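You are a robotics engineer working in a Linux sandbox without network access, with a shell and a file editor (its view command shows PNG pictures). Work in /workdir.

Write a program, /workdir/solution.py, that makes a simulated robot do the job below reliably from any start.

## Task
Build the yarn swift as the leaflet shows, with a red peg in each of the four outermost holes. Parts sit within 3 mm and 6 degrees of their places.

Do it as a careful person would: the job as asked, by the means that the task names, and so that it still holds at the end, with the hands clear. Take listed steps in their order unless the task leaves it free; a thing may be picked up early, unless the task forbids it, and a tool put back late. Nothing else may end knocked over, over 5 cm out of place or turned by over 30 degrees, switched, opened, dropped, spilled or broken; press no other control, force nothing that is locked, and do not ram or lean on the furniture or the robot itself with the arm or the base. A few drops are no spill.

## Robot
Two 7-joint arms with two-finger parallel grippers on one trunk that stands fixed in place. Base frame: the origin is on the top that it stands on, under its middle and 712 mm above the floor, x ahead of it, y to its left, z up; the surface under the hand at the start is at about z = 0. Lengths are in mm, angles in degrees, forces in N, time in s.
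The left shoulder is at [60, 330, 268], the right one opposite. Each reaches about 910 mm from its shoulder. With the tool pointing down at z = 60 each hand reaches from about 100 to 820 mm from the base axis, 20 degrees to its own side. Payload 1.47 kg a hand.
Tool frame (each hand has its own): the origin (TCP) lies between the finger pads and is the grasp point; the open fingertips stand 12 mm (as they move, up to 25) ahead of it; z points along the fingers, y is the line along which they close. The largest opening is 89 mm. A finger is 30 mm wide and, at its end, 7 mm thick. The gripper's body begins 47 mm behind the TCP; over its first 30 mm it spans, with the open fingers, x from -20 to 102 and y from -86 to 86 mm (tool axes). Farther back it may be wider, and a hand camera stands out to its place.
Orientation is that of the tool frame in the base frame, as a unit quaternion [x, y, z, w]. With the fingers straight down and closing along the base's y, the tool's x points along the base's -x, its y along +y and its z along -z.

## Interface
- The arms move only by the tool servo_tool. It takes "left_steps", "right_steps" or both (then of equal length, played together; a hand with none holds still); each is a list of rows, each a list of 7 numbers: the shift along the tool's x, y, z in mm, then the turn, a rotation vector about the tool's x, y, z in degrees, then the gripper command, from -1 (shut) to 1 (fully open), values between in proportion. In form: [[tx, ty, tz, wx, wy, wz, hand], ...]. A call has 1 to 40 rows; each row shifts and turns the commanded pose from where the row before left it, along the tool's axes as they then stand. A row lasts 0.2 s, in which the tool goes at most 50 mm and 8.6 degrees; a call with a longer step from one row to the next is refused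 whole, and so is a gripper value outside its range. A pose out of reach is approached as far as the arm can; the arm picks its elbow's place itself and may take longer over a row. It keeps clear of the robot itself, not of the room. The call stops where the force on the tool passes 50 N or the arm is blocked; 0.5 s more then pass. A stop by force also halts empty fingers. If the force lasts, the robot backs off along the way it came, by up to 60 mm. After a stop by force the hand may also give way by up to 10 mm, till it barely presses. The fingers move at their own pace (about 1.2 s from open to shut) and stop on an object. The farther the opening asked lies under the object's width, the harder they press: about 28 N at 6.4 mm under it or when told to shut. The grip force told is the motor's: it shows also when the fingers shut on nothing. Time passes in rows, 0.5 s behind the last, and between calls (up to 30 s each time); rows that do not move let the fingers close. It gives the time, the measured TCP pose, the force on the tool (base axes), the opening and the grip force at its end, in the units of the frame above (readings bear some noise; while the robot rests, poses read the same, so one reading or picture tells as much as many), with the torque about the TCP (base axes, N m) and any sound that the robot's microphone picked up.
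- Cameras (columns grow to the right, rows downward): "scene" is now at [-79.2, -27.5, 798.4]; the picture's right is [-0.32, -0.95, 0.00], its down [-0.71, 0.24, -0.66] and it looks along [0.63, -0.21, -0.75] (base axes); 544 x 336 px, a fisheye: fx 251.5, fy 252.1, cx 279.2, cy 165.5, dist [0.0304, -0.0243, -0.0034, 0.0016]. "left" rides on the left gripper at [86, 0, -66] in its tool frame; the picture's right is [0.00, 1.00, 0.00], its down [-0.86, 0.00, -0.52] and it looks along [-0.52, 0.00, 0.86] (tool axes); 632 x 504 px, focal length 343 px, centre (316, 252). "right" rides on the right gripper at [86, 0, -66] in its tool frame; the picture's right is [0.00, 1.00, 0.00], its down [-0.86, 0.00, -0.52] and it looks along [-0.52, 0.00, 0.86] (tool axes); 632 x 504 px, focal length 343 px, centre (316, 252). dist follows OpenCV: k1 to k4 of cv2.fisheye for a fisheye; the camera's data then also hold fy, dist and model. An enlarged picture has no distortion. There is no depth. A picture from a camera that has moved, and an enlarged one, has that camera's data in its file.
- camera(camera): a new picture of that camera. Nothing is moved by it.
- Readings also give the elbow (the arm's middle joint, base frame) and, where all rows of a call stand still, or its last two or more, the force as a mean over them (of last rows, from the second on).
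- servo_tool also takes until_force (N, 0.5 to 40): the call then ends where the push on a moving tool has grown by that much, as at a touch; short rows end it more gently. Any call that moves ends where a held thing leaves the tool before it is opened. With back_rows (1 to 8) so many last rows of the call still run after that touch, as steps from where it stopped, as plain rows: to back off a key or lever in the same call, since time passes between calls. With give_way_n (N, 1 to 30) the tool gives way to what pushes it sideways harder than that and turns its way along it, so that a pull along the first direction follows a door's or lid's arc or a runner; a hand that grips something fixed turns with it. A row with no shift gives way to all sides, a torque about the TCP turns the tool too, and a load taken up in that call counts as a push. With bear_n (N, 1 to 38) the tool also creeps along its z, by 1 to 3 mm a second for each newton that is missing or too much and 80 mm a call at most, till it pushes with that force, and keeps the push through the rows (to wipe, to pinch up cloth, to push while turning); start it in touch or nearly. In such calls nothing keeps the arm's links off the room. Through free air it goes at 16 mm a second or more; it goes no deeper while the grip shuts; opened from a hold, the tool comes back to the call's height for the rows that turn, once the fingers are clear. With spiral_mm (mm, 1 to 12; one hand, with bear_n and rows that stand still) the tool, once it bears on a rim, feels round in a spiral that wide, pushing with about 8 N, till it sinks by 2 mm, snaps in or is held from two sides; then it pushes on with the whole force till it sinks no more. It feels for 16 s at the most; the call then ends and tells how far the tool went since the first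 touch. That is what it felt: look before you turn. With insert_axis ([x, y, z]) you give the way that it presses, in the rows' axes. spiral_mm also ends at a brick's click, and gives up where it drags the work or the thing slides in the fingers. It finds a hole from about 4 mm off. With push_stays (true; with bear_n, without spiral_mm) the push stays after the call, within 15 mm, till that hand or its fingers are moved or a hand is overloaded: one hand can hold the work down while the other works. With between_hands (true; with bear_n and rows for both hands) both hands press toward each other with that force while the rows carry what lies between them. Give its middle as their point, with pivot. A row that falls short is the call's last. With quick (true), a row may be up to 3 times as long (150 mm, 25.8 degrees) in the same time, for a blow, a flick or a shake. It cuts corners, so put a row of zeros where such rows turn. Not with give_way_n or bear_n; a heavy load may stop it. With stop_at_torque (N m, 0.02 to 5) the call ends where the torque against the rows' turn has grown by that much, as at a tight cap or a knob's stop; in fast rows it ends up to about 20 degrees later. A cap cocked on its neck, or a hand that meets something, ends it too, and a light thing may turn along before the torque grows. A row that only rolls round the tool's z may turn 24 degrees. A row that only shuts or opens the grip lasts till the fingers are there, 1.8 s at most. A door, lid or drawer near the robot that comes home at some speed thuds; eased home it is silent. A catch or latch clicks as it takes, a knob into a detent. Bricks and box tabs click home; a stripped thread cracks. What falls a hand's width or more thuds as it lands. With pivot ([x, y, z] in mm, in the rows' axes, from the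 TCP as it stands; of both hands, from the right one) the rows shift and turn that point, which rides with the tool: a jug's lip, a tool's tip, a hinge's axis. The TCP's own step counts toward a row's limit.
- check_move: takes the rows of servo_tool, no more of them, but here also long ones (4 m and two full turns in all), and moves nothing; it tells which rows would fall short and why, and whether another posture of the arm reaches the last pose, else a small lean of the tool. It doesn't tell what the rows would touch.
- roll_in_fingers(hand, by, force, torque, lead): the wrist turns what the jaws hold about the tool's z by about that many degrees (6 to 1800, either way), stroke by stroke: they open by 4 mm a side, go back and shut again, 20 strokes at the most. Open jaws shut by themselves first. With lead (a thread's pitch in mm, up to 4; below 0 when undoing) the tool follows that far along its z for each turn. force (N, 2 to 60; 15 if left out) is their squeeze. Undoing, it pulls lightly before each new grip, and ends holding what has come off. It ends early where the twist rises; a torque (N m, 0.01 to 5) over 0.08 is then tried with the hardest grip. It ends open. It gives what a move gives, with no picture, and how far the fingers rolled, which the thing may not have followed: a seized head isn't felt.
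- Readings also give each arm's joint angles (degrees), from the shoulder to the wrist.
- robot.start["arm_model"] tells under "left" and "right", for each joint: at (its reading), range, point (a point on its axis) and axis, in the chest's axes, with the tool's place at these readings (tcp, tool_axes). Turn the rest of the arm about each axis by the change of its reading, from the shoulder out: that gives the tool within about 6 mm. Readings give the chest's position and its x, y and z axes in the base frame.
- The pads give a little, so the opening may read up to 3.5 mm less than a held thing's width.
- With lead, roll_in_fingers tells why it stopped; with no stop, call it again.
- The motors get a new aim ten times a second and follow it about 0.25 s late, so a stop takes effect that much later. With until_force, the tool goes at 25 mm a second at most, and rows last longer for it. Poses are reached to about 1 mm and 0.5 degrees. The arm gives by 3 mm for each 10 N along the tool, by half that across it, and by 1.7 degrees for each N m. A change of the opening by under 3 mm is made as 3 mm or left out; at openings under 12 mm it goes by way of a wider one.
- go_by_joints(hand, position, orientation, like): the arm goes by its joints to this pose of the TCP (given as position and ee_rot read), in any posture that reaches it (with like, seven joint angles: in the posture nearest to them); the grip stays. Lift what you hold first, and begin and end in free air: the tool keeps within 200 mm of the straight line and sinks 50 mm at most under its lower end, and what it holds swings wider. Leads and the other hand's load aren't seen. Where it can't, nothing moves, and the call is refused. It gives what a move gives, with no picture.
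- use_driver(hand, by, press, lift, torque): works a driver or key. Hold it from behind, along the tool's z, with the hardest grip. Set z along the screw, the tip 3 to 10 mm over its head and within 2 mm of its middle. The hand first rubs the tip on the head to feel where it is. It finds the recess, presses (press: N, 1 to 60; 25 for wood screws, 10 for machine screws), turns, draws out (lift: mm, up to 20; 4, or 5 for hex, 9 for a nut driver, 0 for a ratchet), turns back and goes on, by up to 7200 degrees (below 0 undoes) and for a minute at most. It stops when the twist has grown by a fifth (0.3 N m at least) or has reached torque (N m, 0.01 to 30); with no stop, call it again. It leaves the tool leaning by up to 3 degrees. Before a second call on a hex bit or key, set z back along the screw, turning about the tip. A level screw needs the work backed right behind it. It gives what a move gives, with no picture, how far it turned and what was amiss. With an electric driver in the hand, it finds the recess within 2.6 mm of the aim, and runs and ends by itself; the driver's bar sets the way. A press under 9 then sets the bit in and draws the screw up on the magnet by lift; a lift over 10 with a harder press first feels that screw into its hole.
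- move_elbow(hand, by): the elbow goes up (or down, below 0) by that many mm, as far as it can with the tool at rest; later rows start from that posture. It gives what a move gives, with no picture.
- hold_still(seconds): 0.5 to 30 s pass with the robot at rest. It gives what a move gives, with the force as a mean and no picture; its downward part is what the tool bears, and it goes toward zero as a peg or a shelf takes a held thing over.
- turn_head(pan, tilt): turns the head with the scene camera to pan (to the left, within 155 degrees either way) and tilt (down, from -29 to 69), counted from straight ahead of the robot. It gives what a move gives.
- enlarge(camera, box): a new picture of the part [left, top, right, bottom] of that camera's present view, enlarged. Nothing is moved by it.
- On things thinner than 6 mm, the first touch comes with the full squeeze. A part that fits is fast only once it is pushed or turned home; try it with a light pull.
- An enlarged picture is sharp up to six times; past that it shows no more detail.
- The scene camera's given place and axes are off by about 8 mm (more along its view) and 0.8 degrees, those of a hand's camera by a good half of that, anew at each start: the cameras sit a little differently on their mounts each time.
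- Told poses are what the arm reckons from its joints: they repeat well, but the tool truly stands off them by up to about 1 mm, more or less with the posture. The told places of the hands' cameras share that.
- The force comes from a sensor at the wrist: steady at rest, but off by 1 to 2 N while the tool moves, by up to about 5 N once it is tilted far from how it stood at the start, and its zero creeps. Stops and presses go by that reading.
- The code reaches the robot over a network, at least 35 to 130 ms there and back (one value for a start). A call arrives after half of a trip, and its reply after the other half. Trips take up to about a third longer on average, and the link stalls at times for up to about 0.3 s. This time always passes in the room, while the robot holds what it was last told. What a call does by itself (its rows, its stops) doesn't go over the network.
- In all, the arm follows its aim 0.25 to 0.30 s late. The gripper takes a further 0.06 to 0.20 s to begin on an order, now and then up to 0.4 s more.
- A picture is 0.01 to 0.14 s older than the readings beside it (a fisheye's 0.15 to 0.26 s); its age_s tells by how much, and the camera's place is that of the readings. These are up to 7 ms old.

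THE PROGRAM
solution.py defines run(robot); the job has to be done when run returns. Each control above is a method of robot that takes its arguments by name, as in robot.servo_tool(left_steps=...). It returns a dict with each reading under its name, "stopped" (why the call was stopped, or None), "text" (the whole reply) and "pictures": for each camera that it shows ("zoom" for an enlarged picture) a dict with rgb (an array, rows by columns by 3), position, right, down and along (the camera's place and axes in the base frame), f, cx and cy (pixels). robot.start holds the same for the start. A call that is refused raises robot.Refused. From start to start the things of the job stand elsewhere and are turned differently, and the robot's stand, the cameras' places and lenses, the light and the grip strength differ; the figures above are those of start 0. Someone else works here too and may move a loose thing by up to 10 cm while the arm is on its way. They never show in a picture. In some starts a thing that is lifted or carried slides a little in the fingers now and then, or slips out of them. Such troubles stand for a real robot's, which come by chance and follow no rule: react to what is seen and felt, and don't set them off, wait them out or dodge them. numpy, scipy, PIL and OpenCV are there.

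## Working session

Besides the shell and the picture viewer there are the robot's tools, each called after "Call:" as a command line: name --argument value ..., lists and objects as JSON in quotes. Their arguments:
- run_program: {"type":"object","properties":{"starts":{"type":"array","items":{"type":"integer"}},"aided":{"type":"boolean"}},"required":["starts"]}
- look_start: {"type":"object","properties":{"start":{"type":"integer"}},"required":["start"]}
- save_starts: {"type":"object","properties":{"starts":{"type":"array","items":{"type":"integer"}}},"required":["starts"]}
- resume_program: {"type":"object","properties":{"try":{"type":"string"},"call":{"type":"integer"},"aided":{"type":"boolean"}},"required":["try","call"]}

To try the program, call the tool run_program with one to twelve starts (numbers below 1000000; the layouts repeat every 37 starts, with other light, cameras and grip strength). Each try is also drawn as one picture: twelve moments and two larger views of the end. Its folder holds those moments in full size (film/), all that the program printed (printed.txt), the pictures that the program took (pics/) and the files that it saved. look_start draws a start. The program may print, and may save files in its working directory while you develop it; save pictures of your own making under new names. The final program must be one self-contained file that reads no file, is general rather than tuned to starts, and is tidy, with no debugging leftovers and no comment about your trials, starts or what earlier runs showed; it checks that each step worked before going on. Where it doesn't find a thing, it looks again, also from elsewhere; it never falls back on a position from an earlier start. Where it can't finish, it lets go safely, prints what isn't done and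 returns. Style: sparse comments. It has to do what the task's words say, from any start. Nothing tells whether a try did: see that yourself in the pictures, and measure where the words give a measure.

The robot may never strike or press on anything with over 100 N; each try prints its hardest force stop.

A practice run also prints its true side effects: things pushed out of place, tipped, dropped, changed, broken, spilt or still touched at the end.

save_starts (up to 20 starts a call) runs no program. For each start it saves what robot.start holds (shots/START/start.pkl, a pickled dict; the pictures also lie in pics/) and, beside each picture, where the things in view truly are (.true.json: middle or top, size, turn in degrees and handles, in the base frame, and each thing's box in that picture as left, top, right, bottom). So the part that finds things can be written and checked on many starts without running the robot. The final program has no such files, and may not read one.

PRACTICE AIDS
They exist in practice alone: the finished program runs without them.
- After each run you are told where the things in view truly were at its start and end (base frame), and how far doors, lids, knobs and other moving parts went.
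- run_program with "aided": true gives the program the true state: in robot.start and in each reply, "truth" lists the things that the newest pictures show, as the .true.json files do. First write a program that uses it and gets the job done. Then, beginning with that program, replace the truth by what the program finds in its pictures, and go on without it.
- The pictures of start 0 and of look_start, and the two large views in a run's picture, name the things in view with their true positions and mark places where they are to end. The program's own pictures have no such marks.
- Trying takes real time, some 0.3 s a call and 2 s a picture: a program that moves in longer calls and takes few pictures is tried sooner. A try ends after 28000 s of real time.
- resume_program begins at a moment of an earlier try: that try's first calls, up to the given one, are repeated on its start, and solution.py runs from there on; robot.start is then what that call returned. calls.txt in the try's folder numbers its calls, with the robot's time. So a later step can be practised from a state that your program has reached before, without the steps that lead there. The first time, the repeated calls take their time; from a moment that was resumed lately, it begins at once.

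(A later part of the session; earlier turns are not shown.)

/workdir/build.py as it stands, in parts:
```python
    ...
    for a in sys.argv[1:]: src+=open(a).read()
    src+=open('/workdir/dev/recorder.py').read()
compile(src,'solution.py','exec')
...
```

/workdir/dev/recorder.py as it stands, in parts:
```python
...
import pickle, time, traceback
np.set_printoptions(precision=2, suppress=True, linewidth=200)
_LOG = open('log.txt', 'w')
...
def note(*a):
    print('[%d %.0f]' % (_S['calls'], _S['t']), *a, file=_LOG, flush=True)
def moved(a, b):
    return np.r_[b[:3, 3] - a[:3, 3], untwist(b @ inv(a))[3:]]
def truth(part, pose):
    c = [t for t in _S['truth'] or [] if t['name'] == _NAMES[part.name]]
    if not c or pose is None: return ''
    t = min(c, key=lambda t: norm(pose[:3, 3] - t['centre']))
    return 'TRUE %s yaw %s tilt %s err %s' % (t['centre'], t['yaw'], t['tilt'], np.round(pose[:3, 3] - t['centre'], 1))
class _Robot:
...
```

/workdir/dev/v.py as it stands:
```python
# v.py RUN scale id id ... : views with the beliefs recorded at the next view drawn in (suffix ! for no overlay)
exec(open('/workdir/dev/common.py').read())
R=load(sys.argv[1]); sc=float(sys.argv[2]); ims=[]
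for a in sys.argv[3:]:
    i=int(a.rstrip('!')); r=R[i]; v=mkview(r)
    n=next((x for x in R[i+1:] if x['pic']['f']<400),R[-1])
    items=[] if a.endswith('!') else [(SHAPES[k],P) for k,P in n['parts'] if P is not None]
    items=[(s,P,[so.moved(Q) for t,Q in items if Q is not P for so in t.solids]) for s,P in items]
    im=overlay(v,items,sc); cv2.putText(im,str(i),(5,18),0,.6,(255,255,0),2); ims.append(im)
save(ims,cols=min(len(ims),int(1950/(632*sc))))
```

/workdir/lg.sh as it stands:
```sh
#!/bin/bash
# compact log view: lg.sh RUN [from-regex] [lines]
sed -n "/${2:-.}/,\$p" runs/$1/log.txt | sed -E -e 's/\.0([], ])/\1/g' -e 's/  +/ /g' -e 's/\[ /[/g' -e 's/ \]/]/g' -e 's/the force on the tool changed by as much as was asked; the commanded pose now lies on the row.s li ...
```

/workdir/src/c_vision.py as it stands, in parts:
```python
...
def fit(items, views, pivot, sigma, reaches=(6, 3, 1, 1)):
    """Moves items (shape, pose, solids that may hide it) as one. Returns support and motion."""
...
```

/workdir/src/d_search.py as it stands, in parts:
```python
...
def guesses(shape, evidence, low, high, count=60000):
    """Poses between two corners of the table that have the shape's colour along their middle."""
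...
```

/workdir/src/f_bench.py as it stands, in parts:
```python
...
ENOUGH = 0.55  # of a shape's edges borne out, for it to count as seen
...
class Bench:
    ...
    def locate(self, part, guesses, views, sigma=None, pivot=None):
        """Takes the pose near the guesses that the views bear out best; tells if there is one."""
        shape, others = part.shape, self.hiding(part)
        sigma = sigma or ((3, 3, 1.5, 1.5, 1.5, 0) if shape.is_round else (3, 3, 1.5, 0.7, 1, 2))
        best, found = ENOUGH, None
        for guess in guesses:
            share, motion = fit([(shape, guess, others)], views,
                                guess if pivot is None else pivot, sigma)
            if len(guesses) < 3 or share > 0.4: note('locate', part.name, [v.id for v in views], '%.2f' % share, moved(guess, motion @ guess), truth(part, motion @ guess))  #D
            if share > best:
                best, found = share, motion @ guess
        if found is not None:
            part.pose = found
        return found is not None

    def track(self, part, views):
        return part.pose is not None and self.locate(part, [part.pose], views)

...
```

Call:
run_program --starts '[0,6,13,12]' --aided true

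```text
start 0: the program ran to its end; ended at 602 s after 465 calls; force stops 0; side effects: none; picture: runs/016_start0/film.png
truly, at the start (base frame, mm): swift cross foot middle [365.0, -140.0, 18.0], turned -90.0 degrees; swift collar middle [223.0, -325.0, 17.0], turned -18.0 degrees; plain swift arm middle [150.0, -205.0, 15.0], turned -90.0 degrees; teal swift arm middle [150.0, -595.0, 15.0], turned -90.0 degrees; swift peg middle [255.0, -630.0, 53.0], turned -90.0 degrees; swift peg middle [255.0, -715.0, 53.0], turned -90.0 degrees; swift peg middle [345.0, -630.0, 53.0], turned -90.0 degrees; swift peg middle [345.0, -715.0, 53.0], turned -90.0 degrees; jute pouch middle [635.0, -143.0, 310.0], turned -90.0 degrees; sealed crayon case middle [625.0, 87.0, 422.0], turned -90.0 degrees; twine roll middle [624.0, -383.0, 322.0], turned -90.0 degrees; twine roll middle [624.0, -383.0, 246.0], turned -90.0 degrees; paper towel roll middle [590.0, 383.0, 302.0], turned 90.0 degrees; yarn swift leaflet middle [510.0, -400.0, 133.0], turned -90.0 degrees
truly, at the end (base frame, mm): swift cross foot middle [285.0, -400.0, 18.0], turned 0.0 degrees; plain swift arm middle [284.0, -399.0, 61.0], turned -45.0 degrees; teal swift arm middle [284.0, -399.0, 61.0], turned 45.0 degrees; swift peg middle [361.0, -13.0, 13.0], turned -3.0 degrees; swift peg middle [168.0, -516.0, 101.0], turned -88.0 degrees; swift peg middle [414.0, -515.0, 107.0], turned -10.0 degrees; swift peg middle [167.0, -284.0, 101.0], turned -12.0 degrees; paper towel roll middle [590.0, 383.0, 302.0], turned 90.0 degrees; swift bottom foot middle [285.0, -400.0, 18.0], turned -90.0 degrees; swift project board middle [265.0, -400.0, 14.0], turned -90.0 degrees; yarn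 swift leaflet middle [510.0, -400.0, 133.0], turned -90.0 degrees; sealed crayon case middle [625.0, 87.0, 422.0], turned -90.0 degrees; left socket flap middle [578.0, 350.0, 4.0], turned to -0.0 degrees (shut 0.0, open 95.0)
truly, parts that move: left socket flap turns from 0 (shut) to 95 (open) degrees: -0 at the start, -0 to -0 on the way, -0 at the end
Looking again: stopped in row 5 (right hand): the held thing left the tool; the commanded pose is now the measured one
The yarn swift is built.

start 6: the program ran to its end; ended at 636 s after 470 calls; force stops 0; side effects: swift peg1 on the floor; picture: runs/016_start6/film.png
truly, at the start (base frame, mm): swift cross foot middle [365.0, -90.0, 18.0], turned -90.0 degrees; swift collar middle [261.0, -5.0, 17.0], turned 110.0 degrees; plain swift arm middle [161.0, -194.0, 15.0], turned 87.0 degrees; teal swift arm middle [162.0, -587.0, 15.0], turned 75.0 degrees; swift peg middle [255.0, -580.0, 53.0], turned -90.0 degrees; swift peg middle [255.0, -665.0, 53.0], turned -90.0 degrees; swift peg middle [345.0, -580.0, 53.0], turned -90.0 degrees; swift peg middle [345.0, -665.0, 53.0], turned -90.0 degrees; felt pen middle [612.0, -95.0, 302.0], turned 50.0 degrees; felt pen middle [612.0, -124.0, 298.0], turned 56.0 degrees; felt pen middle [629.0, -113.0, 295.0], turned -165.0 degrees; jute pouch middle [635.0, -93.0, 310.0], turned -90.0 degrees; sealed crayon case middle [625.0, 137.0, 422.0], turned -90.0 degrees; twine roll middle [624.0, -333.0, 322.0], turned -90.0 degrees; twine roll middle [624.0, -333.0, 246.0], turned -90.0 degrees; twine roll middle [624.0, -397.0, 322.0], turned -90.0 degrees
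truly, at the end (base frame, mm): swift cross foot middle [285.0, -351.0, 18.0], turned 180.0 degrees; swift spindle middle [284.0, -351.0, 54.0], turned -169.0 degrees; swift collar middle [284.0, -351.0, 41.0], turned 45.0 degrees; plain swift arm middle [284.0, -351.0, 61.0], turned -45.0 degrees; teal swift arm middle [284.0, -350.0, 61.0], turned -135.0 degrees; swift peg middle [401.0, -233.0, 101.0], turned -79.0 degrees; swift peg middle [381.0, -632.0, 15.0], turned 106.0 degrees; swift peg middle [168.0, -467.0, 101.0], turned -98.0 degrees; felt pen middle [613.0, -64.0, 298.0], turned -100.0 degrees; jute pouch middle [635.0, -93.0, 310.0], turned -90.0 degrees; paper towel roll middle [590.0, 433.0, 302.0], turned 90.0 degrees; twine roll middle [624.0, -333.0, 322.0], turned -90.0 degrees; twine roll middle [624.0, -333.0, 246.0], turned -90.0 degrees; sealed crayon case middle [625.0, 137.0, 422.0], turned -90.0 degrees; yarn swift leaflet middle [510.0, -350.0, 133.0], turned -90.0 degrees; twine roll middle [624.0, -397.0, 322.0], turned -90.0 degrees
truly, parts that move: left socket flap turns from 0 (shut) to 95 (open) degrees: -0 at the start, -0 to -0 on the way, -0 at the end
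Looking again: stopped in row 11 (right hand): the held thing left the tool; the commanded pose is now the measured one
Not in place: peg, peg.

start 13: the program ran to its end; ended at 341 s after 270 calls; force stops 0; side effects: none; picture: runs/016_start13/film.png
truly, at the start (base frame, mm): swift cross foot middle [320.0, -83.0, 18.0], turned 93.0 degrees; swift spindle middle [255.0, -50.0, 50.0], turned -90.0 degrees; swift collar middle [386.0, -19.0, 17.0], turned -132.0 degrees; plain swift arm middle [150.0, -155.0, 15.0], turned -90.0 degrees; teal swift arm middle [150.0, -545.0, 15.0], turned -90.0 degrees; swift peg middle [255.0, -580.0, 53.0], turned -90.0 degrees; swift peg middle [255.0, -665.0, 53.0], turned -90.0 degrees; swift peg middle [345.0, -580.0, 53.0], turned -90.0 degrees; swift peg middle [345.0, -665.0, 53.0], turned -90.0 degrees; felt pen middle [613.0, -64.0, 298.0], turned -100.0 degrees; felt pen middle [612.0, -80.0, 302.0], turned -99.0 degrees; felt pen middle [612.0, -95.0, 302.0], turned 50.0 degrees; felt pen middle [612.0, -124.0, 298.0], turned 56.0 degrees; felt pen middle [629.0, -113.0, 295.0], turned -165.0 degrees; jute pouch middle [635.0, -93.0, 310.0], turned -90.0 degrees; sealed crayon case middle [625.0, 136.0, 422.0], turned -90.0 degrees
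truly, at the end (base frame, mm): swift cross foot middle [242.0, -159.0, 18.0], turned 63.0 degrees; swift spindle middle [255.0, -50.0, 50.0], turned -90.0 degrees; swift collar middle [386.0, -19.0, 17.0], turned -132.0 degrees; plain swift arm middle [176.0, -75.0, 15.0], turned -120.0 degrees; teal swift arm middle [155.0, -550.0, 15.0], turned 15.0 degrees; swift peg middle [345.0, -580.0, 53.0], turned -90.0 degrees; jute pouch middle [635.0, -93.0, 310.0], turned -90.0 degrees; paper towel roll middle [590.0, 433.0, 302.0], turned 90.0 degrees; sealed crayon case middle [625.0, 136.0, 422.0], turned -90.0 degrees; twine roll middle [623.0, -333.0, 322.0], turned -90.0 degrees; left socket flap middle [579.0, 400.0, 4.0], turned to -0.0 degrees (shut 0.0, open 95.0); yarn swift leaflet middle [510.0, -350.0, 133.0], turned -90.0 degrees; twine roll middle [623.0, -397.0, 322.0], turned -90.0 degrees
truly, parts that move: left socket flap turns from 0 (shut) to 95 (open) degrees: -0 at the start, -0 to -0 on the way, -0 at the end
Looking again: there is no way for the cross foot
Looking again: stopped in row 9 (right hand): the held thing left the tool; the commanded pose is now the measured one
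Not in place: cross foot, spindle, collar, plain arm, teal arm, peg, peg, peg, peg.

start 12: the program ran to its end; ended at 445 s after 230 calls; force stops 1, the hardest at 53 N; side effects: none; picture: runs/016_start12/film.png
truly, at the start (base frame, mm): swift cross foot middle [365.0, 110.0, 18.0], turned -90.0 degrees; swift spindle middle [255.0, 150.0, 50.0], turned -90.0 degrees; swift collar middle [205.0, 167.0, 17.0], turned 67.0 degrees; plain swift arm middle [150.0, 45.0, 15.0], turned -90.0 degrees; teal swift arm middle [209.0, -173.0, 15.0], turned -91.0 degrees; swift peg middle [255.0, -380.0, 53.0], turned -90.0 degrees; swift peg middle [255.0, -465.0, 53.0], turned -90.0 degrees; swift peg middle [345.0, -380.0, 53.0], turned -90.0 degrees; swift peg middle [345.0, -465.0, 53.0], turned -90.0 degrees; felt pen middle [612.0, 76.0, 298.0], turned 56.0 degrees; twine roll middle [623.0, -133.0, 322.0], turned -90.0 degrees; felt pen middle [612.0, 105.0, 302.0], turned 50.0 degrees; felt pen middle [629.0, 87.0, 295.0], turned -165.0 degrees; felt pen middle [625.0, 101.0, 298.0], turned -103.0 degrees; felt pen middle [612.0, 120.0, 302.0], turned -99.0 degrees; twine roll middle [623.0, -133.0, 246.0], turned -90.0 degrees
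truly, at the end (base frame, mm): swift cross foot middle [285.0, -151.0, 18.0], turned 180.0 degrees; swift spindle middle [285.0, -151.0, 54.0], turned -121.0 degrees; swift collar middle [285.0, -151.0, 41.0], turned 44.0 degrees; plain swift arm middle [285.0, -150.0, 61.0], turned 134.0 degrees; teal swift arm middle [294.0, -426.0, 15.0], turned 0.0 degrees; felt pen middle [613.0, 136.0, 298.0], turned -100.0 degrees; felt pen middle [612.0, 120.0, 302.0], turned -99.0 degrees; felt pen middle [612.0, 105.0, 302.0], turned 50.0 degrees; jute pouch middle [635.0, 107.0, 310.0], turned -90.0 degrees; paper towel roll middle [590.0, 633.0, 302.0], turned 90.0 degrees; sealed crayon case middle [625.0, 336.0, 422.0], turned -90.0 degrees; twine roll middle [623.0, -133.0, 322.0], turned -90.0 degrees; twine roll middle [623.0, -133.0, 246.0], turned -90.0 degrees; left socket flap middle [579.0, 600.0, 4.0], turned to -0.0 degrees (shut 0.0, open 95.0); yarn swift leaflet middle [510.0, -150.0, 133.0], turned -90.0 degrees; twine roll middle [623.0, -197.0, 322.0], turned -90.0 degrees
truly, parts that move: left socket flap turns from 0 (shut) to 95 (open) degrees: -0 at the start, -0 to -0 on the way, -0 at the end
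Looking again: stopped in row 7 (right hand): the force on the tool passed its limit at 53 N (the readings are from after the stop); the commanded pose is now the measured one
Looking again: the fingers met something above the teal arm
Not in place: teal arm, peg, peg, peg, peg.
```

```bash
cd /workdir && cat > ev.sh <<'E'
#!/bin/bash
# events only: ev.sh RUN [from-regex] [lines]
W=${W:-160} ./lg.sh $1 "${2:-.}" 5000 | grep -E "=====|plan |set aside|TROUBLE|find |LEFT|limit|CRASH|real |head |no way|thud|\] 0\.[0-4][0-9] \[|\] 0\.5[0-4] \[|swift.* 0\.[0-4][0-9] \[" | awk '{k=$0; sub(/^\[[0-9 ]*\] /,"",k); if (k==p) n++; else {if(n) print "   (x" n+1 ")"; n=0; print}; p=k}' | head -${3:-60}
E
chmod +x ev.sh; ./ev.sh 016_start0; ./lg.sh 016_start0 "" 5000 | tail -32
```

```text
[3 2] head [257. -400. 0.]
[28 44] locate cross foot [0 1 2 3] 0.24 [-5.12 0.04 -1.57 0.58 -0.02 0.1] TRUE [365 -140 18] yaw -90 tilt 0 err [-85.1 -259.8 -1.9]
[28 44] find cross foot 8
[28 44] locate cross foot [0 1 2 3] 0.52 [1.82 0.02 1.44 0.16 -2.26 -0.51] TRUE [365 -140 18] yaw -90 tilt 0 err [-0.1 0.2 -0.6]
[28 44] locate cross foot [0 1 2 3] 0.52 [0.64 -0.38 -0.27 -0.1 -1.89 0.02] TRUE [365 -140 18] yaw -90 tilt 0 err [-0. 0.2 -0.5]
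[28 44] locate collar [0 1 2 3] 0.08 [5.11 -3.63 0.43 0.15 -0.02 -0.] TRUE [223 -325 17] yaw -18 tilt 0 err [67.1 -78.5 24.1]
[28 44] find collar 4
[28 44] locate plain arm [0 1 2 3] 0.08 [-3.4 0.65 -0.44 0.8 0.78 -0.42] TRUE [150 -205 15] yaw -90 tilt 0 err [131.6 -194.2 45.3]
[28 44] find plain arm 8
[28 44] locate teal arm [0 1 2 3] 0.18 [-2.75 -2.46 1.25 0.28 -2.72 0.36] TRUE [150 -595 15] yaw -90 tilt 0 err [-2.9 387.9 0.9]
[28 44] find teal arm 8
[28 44] ===== cross foot
[29 44] plan cross foot 1.6 0 24 [0. 0. 30.] [37.4 383.93 31.76 52.62 -0.26 -0.17] [-14.62 277.05 32.09 14.51 -0. -0.] z 82
[38 79] .servo_tool r5 LEFT THE TOOL [365.8 -97 62.5] [-0.2 0 0.1] 26.4
[38 79] TROUBLE r5 LEFT THE TOOL 
[54 99] ===== cross foot
[57 99] plan cross foot 3.9 13 24 [0. 0. 30.] [25.81 340.11 31.74 -115.97 -0.06 -0.18] [-14.6 276.83 31.74 14.52 -0. -0.] z 82
[91 149] ===== spindle
[92 149] plan spindle 0 0 24 [0. 0. 50.] [49.74 301.99 83.02 -4.76 0.09 0.1] [-17.35 235.33 86.59 2.17 -0. 0.] z 133
[106 169] locate spindle [33 34] 0.48 [0.73 -0.06 -3.57 0.13 0.29 -0.01] TRUE [286 -401 74] yaw -155 tilt 1 err [-0.6 0.4 21.2]
[106 169] locate spindle [33 34] 0.44 [5.48 -1.34 -0.02 -1.91 -6.95 -0.08] TRUE [286 -401 74] yaw -155 tilt 1 err [0.9 -0. 25.3]
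[106 169] locate spindle [33 34] 0.40 [2.69 -0.64 0.75 -1.01 -4.1 -0.06] TRUE [286 -401 74] yaw -155 tilt 1 err [-0.3 0.2 25.7]
[106 169] locate spindle [33 34] 0.49 [0.7 -0.06 -3.63 0.13 0.25 -0.01] TRUE [286 -401 74] yaw -155 tilt 1 err [-0.6 0.4 21.2]
[106 169] locate spindle [33 34] 0.48 [-1.29 0.48 -4.54 1.42 4.89 0.05] TRUE [286 -401 74] yaw -155 tilt 1 err [-1. 0.4 20.3]
[106 169] locate spindle [33 34] 0.54 [1.53 0.09 -3.65 0.95 -0.08 0.18] TRUE [286 -401 74] yaw -155 tilt 1 err [3.5 -0.4 21.4]
[106 169] locate spindle [33 34] 0.51 [-3.76 1.48 -0.36 2.39 4.6 0.47] TRUE [286 -401 74] yaw -155 tilt 1 err [1.4 0.1 25.6]
[106 169] locate spindle [33 34] 0.44 [7.44 -1.81 -3.09 -2.67 -9.39 -0.] TRUE [286 -401 74] yaw -155 tilt 1 err [1.3 -0.1 14.7]
[106 169] locate spindle [33 34] 0.46 [5.16 -1.29 -1.21 -1.75 -6.95 -0.08] TRUE [286 -401 74] yaw -155 tilt 1 err [0.6 0. 16.1]
[106 169] locate spindle [33 34] 0.49 [1.79 -0.38 3.39 -1.56 -6.16 -0.06] TRUE [286 -401 74] yaw -155 tilt 1 err [-1.2 0.5 20.4]
[106 169] locate spindle [33 34] 0.48 [-0.27 0.17 2.55 -0.29 -1.64 -0.02] TRUE [286 -401 74] yaw -155 tilt 1 err [-1.6 0.6 19.4]
[106 169] locate spindle [33 34] 0.42 [-2.65 0.79 0.74 0.84 2.12 0.05] TRUE [286 -401 74] yaw -155 tilt 1 err [-2.3 0.7 17.6]
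[106 169] locate spindle [33 34] 0.41 [-5.85 2.01 -2.67 3.4 7.94 0.82] TRUE [286 -401 74] yaw -155 tilt 1 err [0.8 0.2 16.]
[106 169] locate spindle [33 34] 0.42 [4.62 -1.1 0.77 -2.06 -7.85 -0.04] TRUE [286 -401 74] yaw -155 tilt 1 err [0. 0.2 10.1]
[106 169] locate spindle [33 34] 0.43 [2.53 -0.53 -0. -0.92 -3.7 -0.03] TRUE [286 -401 74] yaw -155 tilt 1 err [-0.4 0.3 9.]
[118 180] locate spindle [41 42] 0.45 [-1.28 0.28 -1.39 1.05 2.97 0.15] TRUE [284 -400 74] yaw -160 tilt 15 err [-5. 0.8 -3.8]
[118 180] locate spindle [41 42] 0.46 [-1.37 0.29 -1.46 1.09 2.94 0.2] TRUE [284 -400 74] yaw -160 tilt 15 err [-5.1 0.8 -3.8]
[118 180] locate spindle [41 42] 0.50 [-5.21 1.47 -1.7 2.09 6.04 0.15] TRUE [284 -400 74] yaw -160 tilt 15 err [-4.9 0.8 -5.2]
[118 180] locate spindle [41 42] 0.42 [-8.66 2.54 -2.13 2.99 8.71 0.15] TRUE [284 -400 74] yaw -160 tilt 15 err [-4.2 0.7 -6.2]
[118 180] locate spindle [41 42] 0.45 [-4.86 2.21 -3.88 2.44 3.91 0.25] TRUE [284 -400 74] yaw -160 tilt 15 err [3.7 -0.8 -8.2]
[118 180] locate spindle [41 42] 0.48 [-1.61 0.41 -0.23 0.9 3.05 0.] TRUE [284 -400 74] yaw -160 tilt 15 err [-5.3 1. -10.6]
[118 180] locate spindle [41 42] 0.51 [-5.27 1.53 -0.47 1.86 6.02 -0.04] TRUE [284 -400 74] yaw -160 tilt 15 err [-5. 0.9 -11.9]
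[118 180] locate spindle [41 42] 0.50 [-9.25 2.68 1.56 2.69 7.9 0.42] TRUE [284 -400 74] yaw -160 tilt 15 err [-4.8 0.8 -10.5]
[118 180] locate spindle [41 42] 0.42 [-7.43 2.71 -1.43 2.66 5.75 0.59] TRUE [284 -400 74] yaw -160 tilt 15 err [1.2 -0.3 -13.7]
[118 180] locate spindle [41 42] 0.40 [1.65 -0.59 -1.55 -0.13 0.16 -0.09] TRUE [284 -400 74] yaw -160 tilt 15 err [-6. 1.1 -18.4]
[133 196] ===== collar
[134 196] plan collar 1.9 0 24 [0. 0. 30.] [1.88 164.44 36.75 -2.58 0.33 15.63] [-17.4 236.83 60.24 2.29 -0.6 14.99] z 112
[166 234] ===== plain arm
[179 234] plan plain arm 8.6 20 24 [15. 25.98 30.] [61.38 187.37 32.69 28.59 -0.55 -0.33] [-12.21 201.42 78.34 147.04 0. -0.] z 83
[207 303] ===== teal arm
[208 303] plan teal arm 1.8 0 24 [0. 0. 30.] [-73.53 316.82 32.61 -16.51 0.23 -0.06] [-9.38 256.13 79.46 54.26 -0. -0.] z 173
[233 344] ===== peg
[234 344] plan peg 0 0 24 [0. 0. 45.] [-57.05 357.65 84.95 -2.97 0.45 -0.05] [7.73 345.81 133.72 -7.99 -0. 0.] z 175
[262 381] ===== peg
[263 381] plan peg 0.5 0 24 [0. 0. 45.] [-46.51 413.51 85.08 1.49 0.26 -0.21] [-28.87 388.89 133.05 -1.21 -0. -0.] z 130
[288 412] ===== peg
[289 412] plan peg 0.5 0 24 [0. 0. 45.] [-63.18 431.46 85.55 3.16 0.06 -0.] [-60.06 215.42 133.25 0.08 -0. -0.] z 131
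[313 442] .servo_tool None thud [168.2 -514.7 159.8] [0.3 -0.1 0.1] 21.2
[329 456] ===== peg
[332 456] plan peg 3.8 2 24 [0. 0. 45.] [-53.52 478.84 85.17 -21.45 11.19 27.97] [24.2 116.97 133.01 -23.74 12.08 27.46] z 175
[363 499] no way [380.01 -69.85 330. 180. 0. 0.] False
[444 581] no way [379.94 -289.85 330. 180. 0. 0.] False
[444 581] no way [379.87 -509.85 330. 180. 0. 0.] False
[444 581] no way [379.81 -729.85 330. 180. 0. 0.] False
[447 584] no way [380.01 -69.85 330. 180. 0. 0.] False
[447 584] no way [379.94 -289.85 330. 180. 0. 0.] False
[447 584] no way [379.87 -509.85 330. 180. 0. 0.] False
[447 584] no way [379.81 -729.85 330. 180. 0. 0.] False
[450 587] no way [380.01 -69.85 330. 180. 0. 0.] False
[450 587] no way [379.94 -289.85 330. 180. 0. 0.] False
[450 587] no way [379.87 -509.85 330. 180. 0. 0.] False
[450 587] no way [379.81 -729.85 330. 180. 0. 0.] False
[453 590] no way [380.01 -69.85 330. 180. 0. 0.] False
[453 590] no way [379.94 -289.85 330. 180. 0. 0.] False
[453 590] no way [379.87 -509.85 330. 180. 0. 0.] False
[453 590] no way [379.81 -729.85 330. 180. 0. 0.] False
[456 593] no way [380.01 -69.85 330. 180. 0. 0.] False
[456 593] no way [379.94 -289.85 330. 180. 0. 0.] False
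[456 593] no way [379.87 -509.85 330. 180. 0. 0.] False
[456 593] no way [379.81 -729.85 330. 180. 0. 0.] False
[459 596] no way [380.01 -69.85 330. 180. 0. 0.] False
[459 596] no way [379.94 -289.85 330. 180. 0. 0.] False
[459 596] no way [379.87 -509.85 330. 180. 0. 0.] False
[459 596] no way [379.81 -729.85 330. 180. 0. 0.] False
[462 599] no way [380.01 -69.85 330. 180. 0. 0.] False
[462 599] no way [379.94 -289.85 330. 180. 0. 0.] False
[462 599] no way [379.87 -509.85 330. 180. 0. 0.] False
[462 599] no way [379.81 -729.85 330. 180. 0. 0.] False
[465 602] no way [380.01 -69.85 330. 180. 0. 0.] False
[465 602] no way [379.94 -289.85 330. 180. 0. 0.] False
[465 602] no way [379.87 -509.85 330. 180. 0. 0.] False
[465 602] no way [379.81 -729.85 330. 180. 0. 0.] False
[465 602] real 622 cpu 85 pictures 148
```

```bash
cd /workdir && python - <<'E'
p='/workdir/src/f_bench.py'; s=open(p).read()
i=s.index("        best, found = ENOUGH, None"); k=s.index("    def track(")
s=s[:i]+'''        best, found = 0.0, None
        for guess in guesses:
            share, motion = fit([(shape, guess, others)], views,
                                guess if pivot is None else pivot, sigma)
            if share > best:
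                best, found = share, motion @ guess
        if found is not None: note('locate' if best > ENOUGH else 'MISS', part.name, [v.id for v in views], len(guesses), '%.2f' % best, moved(guesses[0] if part.pose is None else part.pose, found), truth(part, found))  #D
        if best > ENOUGH:
            part.pose = found
        return best > ENOUGH

'''+s[k:]
open(p,'w').write(s)
p='/workdir/dev/recorder.py'; s=open(p).read()
s=s.replace("precision=2","precision=1").replace("'TRUE %s yaw %s tilt %s err %s'","'T %s %s/%s e%s'")
open(p,'w').write(s)
E
cat > ev.sh <<'E'
#!/bin/bash
# events only: ev.sh RUN [from-regex] [lines]
W=${W:-160} ./lg.sh $1 "${2:-=====}" 5000 | grep -E "plan |set aside|TROUBLE|find |LEFT|limit|CRASH|real |no way|thud|MISS|\] [0-9][0-9]+ 0\.|DROP" | awk '{k=$3 $4; if (k==p) n++; else {if(n>1) print "   (x" n+1 ")"; n=0}; if (n<2) print; p=k}' | head -${3:-40}
E
W=150 ./lg.sh 016_start0 "^.100 " 400 | grep -E "locate.*\] (0\.[6-9]|0.5[5-9])|align|lowered|servo|shut" | head -22; echo; W=150 ./lg.sh 016_start0 "^.289 " 400 | grep -E "locate.*\] (0\.[6-9]|0.5[5-9])|align|lowered|servo|shut|swift plain|straigh" | head -24
```

```text
[100 162] shut 11.9 12 [-0.71 -0.4 0.1 0.08 -0.01 -0.06]
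[102 164] locate spindle [32] 0.64 [-0.8 -0.98 1.8 0.06 -0.8 0.] TRUE [256 -100 78] yaw -90 tilt 1 err [-1. -0.6 24.3]
[106 169] locate spindle [33 34] 0.55 [-1.11 0.75 -5.11 2.25 4.88 0.29] TRUE [286 -401 74] yaw -155 tilt 1 err [2.5 -0.2 20.3]
[106 169] locate spindle [33 34] 0.56 [9.57 -2.39 -5.51 -3.08 -11.03 -0.] TRUE [286 -401 74] yaw -155 tilt 1 err [1.9 -0.3 13.]
[106 169] locate spindle [33 34] 0.77 [-3.66 1.11 -2.98 0.64 0.05 0.2] TRUE [286 -401 74] yaw -155 tilt 1 err [-1.7 0.6 14.1]
[106 169] locate spindle [33 34] 0.79 [-5.11 1.49 -6.73 2.43 5.74 0.46] TRUE [286 -401 74] yaw -155 tilt 1 err [-1.5 0.6 10.7]
[106 169] locate spindle [33 34] 0.72 [-7.6 2.17 -2.82 2.69 6.46 0.64] TRUE [286 -401 74] yaw -155 tilt 1 err [-2.5 0.8 15.1]
[106 169] locate spindle [33 34] 0.58 [10.49 -2.67 -0.38 -4.98 -18.38 0.03] TRUE [286 -401 74] yaw -155 tilt 1 err [1.3 -0.1 11.]
[106 169] locate spindle [33 34] 0.63 [8.57 -2.17 -1.88 -3.88 -14.54 -0.07] TRUE [286 -401 74] yaw -155 tilt 1 err [0.9 -0. 8.6]
[106 169] locate spindle [33 34] 0.67 [7.04 -1.76 -2.26 -2.58 -9.89 -0.07] TRUE [286 -401 74] yaw -155 tilt 1 err [0.9 -0. 7.6]
[106 169] locate spindle [33 34] 0.55 [-0.38 0.2 1.85 -0.32 -2.03 -0.01] TRUE [286 -401 74] yaw -155 tilt 1 err [-1.7 0.6 10.7]
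[106 169] locate spindle [33 34] 0.68 [-2.19 0.72 -3.25 0.43 0.57 0.06] TRUE [286 -401 74] yaw -155 tilt 1 err [-1.9 0.7 5.6]
[106 169] locate spindle [33 34] 0.79 [-4.88 1.42 -1.97 1.32 3.46 0.19] TRUE [286 -401 74] yaw -155 tilt 1 err [-2.9 0.9 7.1]
[106 169] locate spindle [33 34] 0.81 [-6.42 1.8 -0.24 2.08 4.77 0.63] TRUE [286 -401 74] yaw -155 tilt 1 err [-2.8 0.9 9.2]
[106 169] align [-8.17 1.82 -8.1] 12.9
[109 173] locate spindle [35 36] 0.60 [-3.94 1.09 -0.42 1.61 4.2 0.2] TRUE [288 -401 73] yaw -156 tilt 17 err [-2.7 0.9 8.2]
[109 173] align [2.45 -0.81 -5.25] 4.4
[112 176] locate spindle [37 38] 0.72 [-0.25 0.18 -4.13 -0.09 -1.06 -0.05] TRUE [288 -401 73] yaw -158 tilt 17 err [-1.1 0.7 1.9]
[112 176] align [-3.8 0.54 1.35] 1.9
[115 178] locate spindle [39 40] 0.68 [1.4 -0.14 -4.14 -0.05 -2.5 0.17] TRUE [286 -400 74] yaw -160 tilt 15 err [-1.9 0.1 -2.8]
[115 178] align [-1.6 -0.17 5.11] 2.3
[118 180] locate spindle [41 42] 0.60 [10.74 -3.31 -3.65 -2.73 -8.95 0.31] TRUE [284 -400 74] yaw -160 tilt 15 err [-4.1 0.6 -0.2]

[293 417] locate peg [114] 0.91 [-0.11 -0.13 -0.01 0.23 -0.09 0.] TRUE [255 -715 53] yaw -90 tilt 0 err [-0.5 -0.1 -0.5]
[295 420] locate peg [114 115] 0.94 [0.02 0.03 0.41 0.12 0.15 0.] TRUE [255 -715 53] yaw -90 tilt 0 err [-0.5 -0.1 -0.1]
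[297 424] shut 21.2 22 [-0.34 -0.36 0.25 -0.12 -0.03 -0.08]
[299 426] locate peg [116] 0.93 [0.19 0.07 -0.26 0.03 -0.25 -0.] TRUE [255 -715 98] yaw -90 tilt 1 err [-0.7 -0. -0.2]
[303 430] locate peg [117 118] 0.91 [0.03 0.02 0.04 -0.01 -0.01 -0.] TRUE [167 -517 140] yaw -90 tilt 0 err [0.4 0.6 0.2]
[303 430] swift plain arm 0.93 [0.22 -0.37 -0.02 0.52 -0.78 -0.82] TRUE [285 -400 61] yaw -45 tilt 0 err [-0.3 0.2 -0.2]
[303 430] align [0.23 0.65 -21.33] 0.5
[306 434] locate peg [119 120] 0.93 [0.05 -0.14 0.11 0.03 0.05 0.] TRUE [168 -517 119] yaw -90 tilt 1 err [-0.1 0.7 0.2]
[306 434] swift plain arm 0.89 [0.01 0.12 -0.13 -0.02 0.06 0.] TRUE [285 -400 61] yaw -45 tilt 0 err [-0.2 0.2 -0.2]
[306 434] align [-0.57 0.83 -0.31] 0.4
[309 436] locate peg [121 122] 0.92 [-0.05 0.03 -0.01 0.02 0.05 -0.] TRUE [168 -515 119] yaw -90 tilt 0 err [-0.3 -0. -0.1]
[309 436] swift plain arm 0.90 [-0.02 -0.02 -0.04 0.02 0.02 -0.02] TRUE [285 -400 61] yaw -45 tilt 0 err [-0.2 0.3 -0.2]
[309 436] align [0.1 -0.67 0.06] 0.2
[312 439] locate peg [123 124] 0.95 [0.02 -0.09 -0.01 -0.17 -0.04 0.] TRUE [167 -516 102] yaw -90 tilt 0 err [0.2 0.2 0.]
[312 439] swift plain arm 0.76 [-0.99 0.03 0.05 2.43 -2.48 0.43] TRUE [285 -400 61] yaw -45 tilt 0 err [-1.3 0.4 -0.2]
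[312 439] lowered False [-0.4 -0.7 0.54] [-0.22 0.6 1.08 0.08 0.18 -0.51]
[313 442] .servo_tool None thud [168.2 -514.7 159.8] [0.3 -0.1 0.1] 21.2
[315 442] locate peg [125 126] 0.95 [0.8 -2.07 0.13 -3.32 -1.28 -0.] TRUE [169 -517 127] yaw -91 tilt 4 err [-0. 0.3 -0.4]
[315 442] swift plain arm 0.87 [0.31 1.28 -0.03 -3.06 1.96 3.32] TRUE [284 -399 61] yaw -40 tilt 0 err [-0. 0.7 -0.6]
[315 442] align [4.73 -2.2 -8.08] 5.2
[318 445] locate peg [127 128] 0.95 [0.05 -0. -0.03 -0.06 -0.16 0.] TRUE [175 -522 119] yaw -87 tilt 0 err [-0.5 0.2 -0.8]
[318 445] swift plain arm 0.84 [-0.12 0.09 -0.13 0.01 0.23 0.02] TRUE [284 -399 61] yaw -40 tilt 0 err [-0.4 0.6 -0.7]
[318 445] align [-0.3 0.3 0.18] 0.4
[321 448] locate peg [129 130] 0.99 [0.09 -0.11 0.09 -0.01 -0.02 0.] TRUE [175 -522 102] yaw -87 tilt 0 err [-0.1 0.3 -0.4]
```

```bash
cd /workdir && W=150 ./lg.sh 016_start0 "^.263 " 400 | grep -E "locate.*\] (0\.[6-9]|0.5[5-9])|align|lowered|servo|shut|straigh" | sed -n '9,16p'; for s in 6 13 12; do echo "--- $s"; ./ev.sh 016_start$s; done
```

```text
[283 407] locate peg [110 111] 0.92 [-0.03 0.02 -0.12 -0.07 -0.12 -0.] TRUE [401 -516 101] yaw -75 tilt 0 err [0. -0.5 -0.7]
[283 407] lowered False [0.4 0.1 -0.52] [0.27 0.05 -0.01 0.02 -0.2 0.16]
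[283 407] straighten [-0.53 -0.59 0.]
[287 410] locate peg [112 113] 0.92 [0.59 -0.05 0.74 0.12 0.3 -0.] TRUE [401 -516 101] yaw -75 tilt 0 err [0.2 -0.6 -0.2]
[293 417] locate peg [114] 0.91 [-0.11 -0.13 -0.01 0.23 -0.09 0.] TRUE [255 -715 53] yaw -90 tilt 0 err [-0.5 -0.1 -0.5]
[295 420] locate peg [114 115] 0.94 [0.02 0.03 0.41 0.12 0.15 0.] TRUE [255 -715 53] yaw -90 tilt 0 err [-0.5 -0.1 -0.1]
[297 424] shut 21.2 22 [-0.34 -0.36 0.25 -0.12 -0.03 -0.08]
[299 426] locate peg [116] 0.93 [0.19 0.07 -0.26 0.03 -0.25 -0.] TRUE [255 -715 98] yaw -90 tilt 1 err [-0.7 -0. -0.2]
--- 6
[28 43] set aside plain arm
[29 43] plan plain arm 1.6 0 24 [15. 0. 30.] [59.75 202.37 32.64 27.48 -0.34 0.2] [70.11 333.33 33.05 -10.07 -0. 0.] z 83
[55 95] plan cross foot 1.6 0 24 [0. 0. 30.] [42.94 415.01 31.16 47.18 -0.32 0.16] [-4.29 268.14 32.46 4.35 -0. -0.] z 81
[82 129] plan spindle 0 0 24 [0. 0. 50.] [55.16 340.55 82.98 4.89 -0.53 0.19] [-4.95 224.81 86.21 5.13 -0. -0.] z 133
[94 147] .servo_tool r11 LEFT THE TOOL [314.3 -198.4 131.9] [0.1 0 0.5] 0.0
[94 147] TROUBLE r11 LEFT THE TOOL 
[110 164] find spindle 12
[112 169] no way [379.95 -950.66 330. 180. 0. 0.] True
[124 179] no way [379.25 249.33 330. 180. 0. 0.] False
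[124 179] find spindle 12
[140 202] find spindle 12
[141 202] plan spindle 0 0 24 [0. 0. 35.] [34.54 300.19 79.1 -4.54 -0.8 0.03] [-5.13 225.43 87.69 -10.15 -0. 0.] z 114
[168 242] plan collar 0.1 0 24 [0. 0. 30.] [58.25 381.29 33.36 37.4 0.1 -0.58] [-5.09 225.48 57.42 34.89 -0. 0.] z 63
[197 281] plan plain arm 1.4 0 24 [0. 0. 30.] [70.04 332.61 32.63 -9.9 -0.27 0.1] [-10.75 256. 77.71 -34.47 -0. 0.] z 138
[226 320] plan teal arm 1.8 0 24 [0. 0. 30.] [-72.71 308.48 34.09 -32.55 0.47 -0.31] [1.78 251.17 78.7 43.16 -0. -0.] z 224
[252 358] plan peg 0 0 24 [0. 0. 45.] [-52.1 316.76 86.94 -7.91 0.06 -0.15] [15.85 354.43 133.71 -0.96 0. 0.] z 177
[281 395] plan peg 0.5 0 24 [0. 0. 45.] [-41.29 378.42 86.99 -3.73 0.03 -0.39] [-22.1 366.08 133.11 -8.16 0. 0.] z 132
   (x4)
[360 494] .servo_tool None thud [166.9 -464.4 158.7] [-0.6 0.4 -0.8] 21.2
[394 525] find peg 8
[394 525] find peg 0
[394 525] no plan peg 0 0 0.0
[394 525] no plan peg 0 0 0.0
[394 525] set aside peg
[394 525] no plan peg 4 0 0.0
[395 525] plan peg 4.4 0 24 [0. 0. 30.] [-73.06 323.59 36.1 -16.94 5.83 19.13] [-49.32 305.66 67.28 -55.68 -57.81 -39.47] z 111
[395 525] no plan peg 0 0 0.0
[396 525] plan peg 6.8 0 24 [0. 0. 30.] [-74.03 342.67 36.63 -15.97 -8.25 -28.84] [-60.63 406.48 68.83 -14.37 14.89 58.12] z 67
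[396 525] no plan peg 0 0 0.0
[396 525] no plan peg 6 142 8.0
[397 525] plan peg 9.1 4 24 [0. 0. 30.] [-77.44 363.77 35.05 32.44 26.82 -42.2] [-50.29 331.39 74.49 35.29 -23.11 32.65] z 110
[397 525] no plan peg 0 0 0.0
[397 525] no plan peg 16 474 20.0
   (x3)
[398 525] plan peg 4.3 0 24 [0. 0. 30.] [-75.7 340.92 36.1 -59.3 17.2 10.21] [-49.32 305.66 67.28 -55.68 -57.81 -39.47] z 111
[398 525] no plan peg 0 0 0.0
[399 525] plan peg 6.8 0 24 [0. 0. 30.] [-69.42 325.18 36.63 -20.58 -10.54 -28.09] [-60.63 406.48 68.83 -14.37 14.89 58.12] z 67
[399 525] no plan peg 0 0 0.0
[400 525] plan peg 4.4 0 24 [0. 0. 30.] [-68.12 306.64 36.1 -21.88 7.45 18.56] [-49.32 305.66 67.28 -55.68 -57.81 -39.47] z 111
[400 525] no plan peg 0 0 0.0
--- 13
[29 45] plan cross foot 3.5 0 24 [0. 0. 30.] [37.85 332.13 32.29 54.98 0.59 0.63] [-6.35 182.98 32.2 6.31 -0. -0.] z 107
[40 80] TROUBLE there is no way for the cross foot
[72 112] find plain arm 8
[75 112] plan cross foot 4.1 1 24 [0. 0. 30.] [39.84 332.1 35.26 50.11 -11.12 10.16] [-6.27 184.34 35.35 6.3 -1.65 14.91] z 85
[87 141] .servo_tool r9 LEFT THE TOOL [251.4 -272.2 85.8] [0.1 0.2 0.2] 12.8
[87 141] TROUBLE r9 LEFT THE TOOL 
[103 160] find cross foot 8
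[103 160] find plain arm 8
[103 160] no plan cross foot 28 0 0.0
[103 160] no plan cross foot 28 0 0.0
[103 160] set aside plain arm
[104 160] plan plain arm 5.5 0 12 [0. 60. 30.] [56.9 164.8 35.66 33.1 -7.55 12.95] [66.61 242.26 36.1 -6.64 1.73 14.9] z 86
[132 205] no plan cross foot 34 0 0.0
[132 205] no plan cross foot 34 0 0.0
[132 205] set aside cross foot
[133 205] plan cross foot 3.1 0 24 [0. 0. 30.] [43.39 253.84 32.39 1.59 -0. -0.] [-6.33 182.99 32.17 6.31 -0. -0.] z 82
[133 205] no plan cross foot 34 0 0.0
[134 205] plan cross foot 1.3 0 24 [0. 0. 30.] [34.56 354.73 32.39 -4.58 -0. 0.] [-4.31 268.63 32.17 4.3 -0. -0.] z 82
[134 205] no plan cross foot 34 0 0.0
[135 205] plan cross foot 1.3 0 24 [0. 0. 30.] [35.93 385.5 32.39 -5.96 -0. 0.] [-4.31 268.63 32.17 4.3 -0. -0.] z 82
[135 205] no plan cross foot 34 0 0.0
[136 205] plan cross foot 2.9 0 12 [0. 0. 30.] [37.28 397.68 32.39 -22.3 -0. 0.] [-4.31 268.63 32.17 4.3 -0. -0.] z 82
[136 205] no plan cross foot 34 0 0.0
[137 205] plan cross foot 3.4 0 24 [0. 0. 30.] [39.72 331.38 32.39 50.26 -0. -0.] [-6.33 182.99 32.17 6.31 -0. -0.] z 82
[137 205] no plan cross foot 34 0 0.0
[138 205] plan cross foot 1.4 0 24 [0. 0. 30.] [36.06 366.7 32.39 -21.08 -0. 0.] [-4.31 268.63 32.17 4.3 -0. -0.] z 82
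[138 205] no plan cross foot 34 0 0.0
[139 205] plan cross foot 2.9 0 12 [0. 0. 30.] [34.05 430.18 32.39 -19.07 -0. 0.] [-4.31 268.63 32.17 4.3 -0. -0.] z 137
[139 205] no plan cross foot 34 0 0.0
[140 205] plan cross foot 3.6 0 24 [0. 0. 30.] [36.7 356.74 32.39 -111.72 0. 0.] [-4.31 268.63 32.17 4.3 -0. -0.] z 82
[140 205] no plan cross foot 34 0 0.0
[141 205] plan cross foot 5.9 0 7 [0. 0. 30.] [50.37 417.15 32.39 24.61 -0. -0.] [-4.31 268.63 32.17 4.3 -0. -0.] z 82
[141 205] no plan cross foot 34 0 0.0
[142 205] plan cross foot 3.3 0 24 [0. 0. 30.] [40.07 292.4 32.39 34.91 -0. -0.] [-6.33 182.99 32.17 6.31 -0. -0.] z 82
[142 205] no plan cross foot 34 0 0.0
[143 205] plan cross foot 1.5 0 24 [0. 0. 30.] [30.97 300.74 32.39 -30.99 -0. 0.] [-4.31 268.63 32.17 4.3 -0. -0.] z 82
[143 205] no plan cross foot 34 0 0.0
[144 205] plan cross foot 1.5 0 24 [0. 0. 30.] [32.89 330.95 32.39 -32.92 -0. 0.] [-4.31 268.63 32.17 4.3 -0. -0.] z 82
[144 205] no plan cross foot 34 0 0.0
[145 205] plan cross foot 1.4 0 24 [0. 0. 30.] [36.66 319.67 32.39 -21.69 -0. 0.] [-4.31 268.63 32.17 4.3 -0. -0.] z 82
--- 12
[28 45] set aside teal arm
[29 45] plan teal arm 15.1 0 12 [0. 0. 30.] [57.19 276.62 32.75 -148.2 0.28 0.11] [-31.13 184.64 33.05 31.04 -0. -0.] z 173
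[47 85] .servo_tool r7 the force on the tool passed its limit at 53 N (the readings are from after the stop); the commanded pose is now the measured one [220.5 
[47 85] TROUBLE r7 the force on the tool passed its limit at 53 N (the readings are from after the stop); the commanded pose is now the measured one
[77 112] plan cross foot 1.7 0 24 [0. 0. 30.] [57.72 570.57 31.51 32.23 -0.56 0.1] [33.85 322.46 32.66 -33.97 -0. 0.] z 82
[106 150] plan spindle 0 0 24 [0. 0. 50.] [67.88 517.54 82.61 7.02 0.54 0.67] [38.55 287.01 85.98 6.23 0. 0.] z 133
[135 183] plan collar 0.3 0 24 [0. 0. 30.] [73.71 516.9 34.44 -65.41 -0.58 -0.31] [38.5 286.98 56.41 -53.67 -0. -0.] z 64
[165 222] plan plain arm 2.2 0 24 [0. 0. 30.] [77.81 423.69 32. 12.3 0.04 0.39] [30.97 293.62 77.86 -76.2 -0. 0.] z 137
[195 258] plan teal arm 13 8 7 [0. 0. 30.] [-17.15 325.56 36.57 17.13 -4.52 14.31] [39.9 364.13 81.26 4.56 -1.19 14.95] z 177
[202 271] TROUBLE the fingers met something above the teal arm
[217 287] no plan teal arm 6 6 24.0
[217 287] no plan teal arm 6 0 0.0
[217 287] set aside teal arm
[217 287] no plan teal arm 6 6 24.0
[217 287] no plan teal arm 11 11 44.0
[218 287] plan teal arm 4.1 12 24 [0. 0. 30.] [-21.06 250.55 33.05 -69.05 -0. 0.] [37.25 231.29 78.89 7.11 -0. -0.] z 138
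[218 287] no plan teal arm 6 12 24.0
[218 287] no plan teal arm 62 52 84.0
   (x9)
[219 287] plan teal arm 1.6 0 24 [0. 0. 30.] [56.65 495.6 33.05 -41.76 -0. 0.] [39.32 325.78 78.89 5.04 -0. -0.] z 138
[219 287] no plan teal arm 6 12 24.0
[220 287] plan teal arm 1.6 0 24 [0. 0. 30.] [60.69 474.86 33.05 -45.8 -0. 0.] [39.32 325.78 78.89 5.04 -0. -0.] z 108
[220 287] no plan teal arm 6 12 24.0
[221 287] plan teal arm 2.2 0 24 [0. 0. 30.] [64.96 407.27 33.05 -80.07 -0. 0.] [39.32 325.78 78.89 5.04 -0. -0.] z 108
[221 287] no plan teal arm 6 12 24.0
[222 287] plan teal arm 2.3 0 24 [0. 0. 30.] [79.46 421.48 33.05 85.43 -0. -0.] [39.32 325.78 78.89 5.04 -0. -0.] z 138
[222 287] no plan teal arm 6 12 24.0
[223 287] plan teal arm 1.5 0 24 [0. 0. 30.] [61. 512.75 33.05 -31.11 -0. 0.] [39.32 325.78 78.89 5.04 -0. -0.] z 108
[223 287] no plan teal arm 6 12 24.0
[224 287] plan teal arm 1.6 0 24 [0. 0. 30.] [56.32 527.48 33.05 -41.43 -0. 0.] [39.32 325.78 78.89 5.04 -0. -0.] z 173
[224 287] no plan teal arm 6 12 24.0
[225 287] plan teal arm 1.6 0 24 [-7.5 12.99 30.] [52.85 550.61 33.05 -37.96 -0. 0.] [39.32 325.78 78.89 5.04 -0. -0.] z 138
[225 287] no plan teal arm 6 12 24.0
[226 287] plan teal arm 1.4 0 24 [0. 0. 30.] [53.76 555.84 33.05 -23.87 -0. 0.] [39.32 325.78 78.89 5.04 -0. -0.] z 138
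[226 287] no plan teal arm 6 10 24.0
[227 287] plan teal arm 2 0 24 [0. 0. 30.] [74.9 464.74 33.05 74.99 -0. -0.] [39.32 325.78 78.89 5.04 -0. -0.] z 138
[227 287] no plan teal arm 6 12 24.0
[227 287] no plan teal arm 18 18 72.0
[228 287] plan teal arm 2.4 0 24 [0. 0. 30.] [77.53 449.95 33.05 87.36 -0. -0.] [39.32 325.78 78.89 5.04 -0. -0.] z 138
[228 287] no plan teal arm 6 12 24.0
```

```bash
cd /workdir && W=150 ./lg.sh 016_start13 "^.29 " 400 | grep -E "locate (cross|plain).*\] (0\.[6-9]|0.5[5-9])|align|lowered|servo|shut|check" | head -18; W=260 ./lg.sh 016_start12 "^.29 " 400 | grep -E "locate (teal).*\] (0\.[6-9]|0.5[5-9])|align|lowered|servo|shut|check" | head -10; python dev/v.py 016_start13 1 2 9 12 && cp pics/a.png pics/b.png && python dev/v.py 016_start12 1 9 10 12 && python -c "
import cv2,numpy as np
cv2.imwrite('pics/a.png',np.vstack([cv2.imread('pics/b.png'),cv2.imread('pics/a.png')]))"
```

```text
[33 70] locate cross foot [7] 0.94 [-0.07 0.87 1. -0. -0.07 0.04] TRUE [320 -83 18] yaw 93 tilt 0 err [-0.1 0.7 1.]
[35 73] locate cross foot [7 8] 0.99 [-0.05 -0.61 -0.5 0.07 -0.24 -0.01] TRUE [320 -83 18] yaw 93 tilt 0 err [-0.2 0.1 0.5]
[37 78] shut 40 40 [-0.7 0.48 0.05 -0.4 -0.15 0.47]
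[39 80] locate cross foot [9] 0.97 [-0.11 -0.15 -0.5 -0.15 -0.08 0.22] TRUE [319 -84 48] yaw 93 tilt 0 err [-0.4 0.4 -0.1]
[40 80] .check right hand would fall short: row 10 (row 10: the arm would meet the robot's body; short by 18 mm and 0 degrees; another posture of the 
[44 83] locate cross foot [10 11] 0.96 [-0.01 -0.04 -0.15 -0.13 -0.12 0.06] TRUE [315 -75 43] yaw 90 tilt 0 err [0.3 -0.3 0.2]
[44 83] align [-0.57 0.15 -22.22] 0.3
[47 86] locate cross foot [12 13] 0.97 [-0.06 0.04 0.11 0.11 -0.04 0.09] TRUE [315 -75 21] yaw 90 tilt 0 err [-0.4 0.5 -0.1]
[47 86] align [0.18 -0.64 0.09] 0.3
[50 88] locate cross foot [14 15] 0.97 [-0.01 0.02 0.03 0.04 -0.07 0.02] TRUE [315 -75 21] yaw 90 tilt 0 err [0. -0. 0.4]
[50 88] align [-0.2 -0.13 -0.38] 0.3
[53 90] locate cross foot [16 17] 0.97 [0.03 -0.04 -0.02 -0.08 0.02 -0.02] TRUE [315 -75 18] yaw 90 tilt 0 err [0.2 -0.3 0.]
[53 90] lowered False [0.44 -0.18 1.48] [0.2 0.44 0.02 -0.17 0.03 -0.17]
[57 93] locate cross foot [18 19] 0.96 [0.11 -0.1 0.37 0.06 0.04 -0.14] TRUE [315 -75 18] yaw 90 tilt 0 err [-0.1 -0.2 0.4]
[72 112] locate cross foot [20 21 22 23] 0.80 [-0.07 -0.29 -0.61 -0.11 0.62 0.04] TRUE [315 -75 18] yaw 90 tilt 0 err [-0.1 -0.5 -0.2]
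[73 112] .check right hand would fall short: row 32 (row 32: the arm would meet the robot's body; short by 18 mm and 0 degrees; another posture of the
[79 128] locate cross foot [24] 0.95 [-0.09 0.7 0.81 0.07 -0.13 -0.01] TRUE [315 -75 18] yaw 90 tilt 0 err [-0.2 0.2 0.6]
[81 132] locate cross foot [24 25] 0.97 [0.13 -0.24 -0.21 0.08 -0.21 -0.01] TRUE [315 -75 18] yaw 90 tilt 0 err [-0. -0.1 0.4]
[33 65] locate teal arm [7] 0.97 [0.38 0.7 0.03 -0.32 0.03 0.07] TRUE [209 -173 15] yaw -91 tilt 0 err [-0.2 0.1 -0.3]
[35 68] locate teal arm [7 8] 0.96 [-0.08 -0.01 -0.26 0.11 0.01 0.] TRUE [209 -173 15] yaw -91 tilt 0 err [-0.3 0.1 -0.6]
[37 72] shut 31.9 32 [-0.08 0.83 1.17 -0.01 -0.34 0.12]
[39 74] locate teal arm [9] 0.99 [-0.23 -0.16 -0.38 0.4 0. 0.03] TRUE [209 -173 44] yaw -91 tilt 0 err [-0.5 -0.4 -0.3]
[43 80] locate teal arm [10 11] 0.97 [0.23 0.03 0.42 -0.03 -0.09 -0.] TRUE [294 -425 41] yaw 0 tilt 0 err [-0.4 -0.2 -0.9]
[43 80] align [0.47 -0.42 -22.12] 0.3
[46 83] locate teal arm [12 13] 0.96 [0.08 0.01 0.19 0. -0.12 -0.01] TRUE [297 -430 29] yaw 0 tilt 2 err [0.3 0.1 -0.1]
[46 83] align [-3.58 4.55 -10.92] 2.7
[47 85] .servo_tool r7 the force on the tool passed its limit at 53 N (the readings are from after the stop); the commanded pose is now the measured one [220.5 -430.5 46.2] [-0.9 -0.6 6.9] 31.9
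[51 88] locate teal arm [14 15] 0.94 [-0.05 0.06 -0.11 -0.01 0.04 0.05] TRUE [293 -424 38] yaw 0 tilt 1 err [0. -0.1 -0.2]
```

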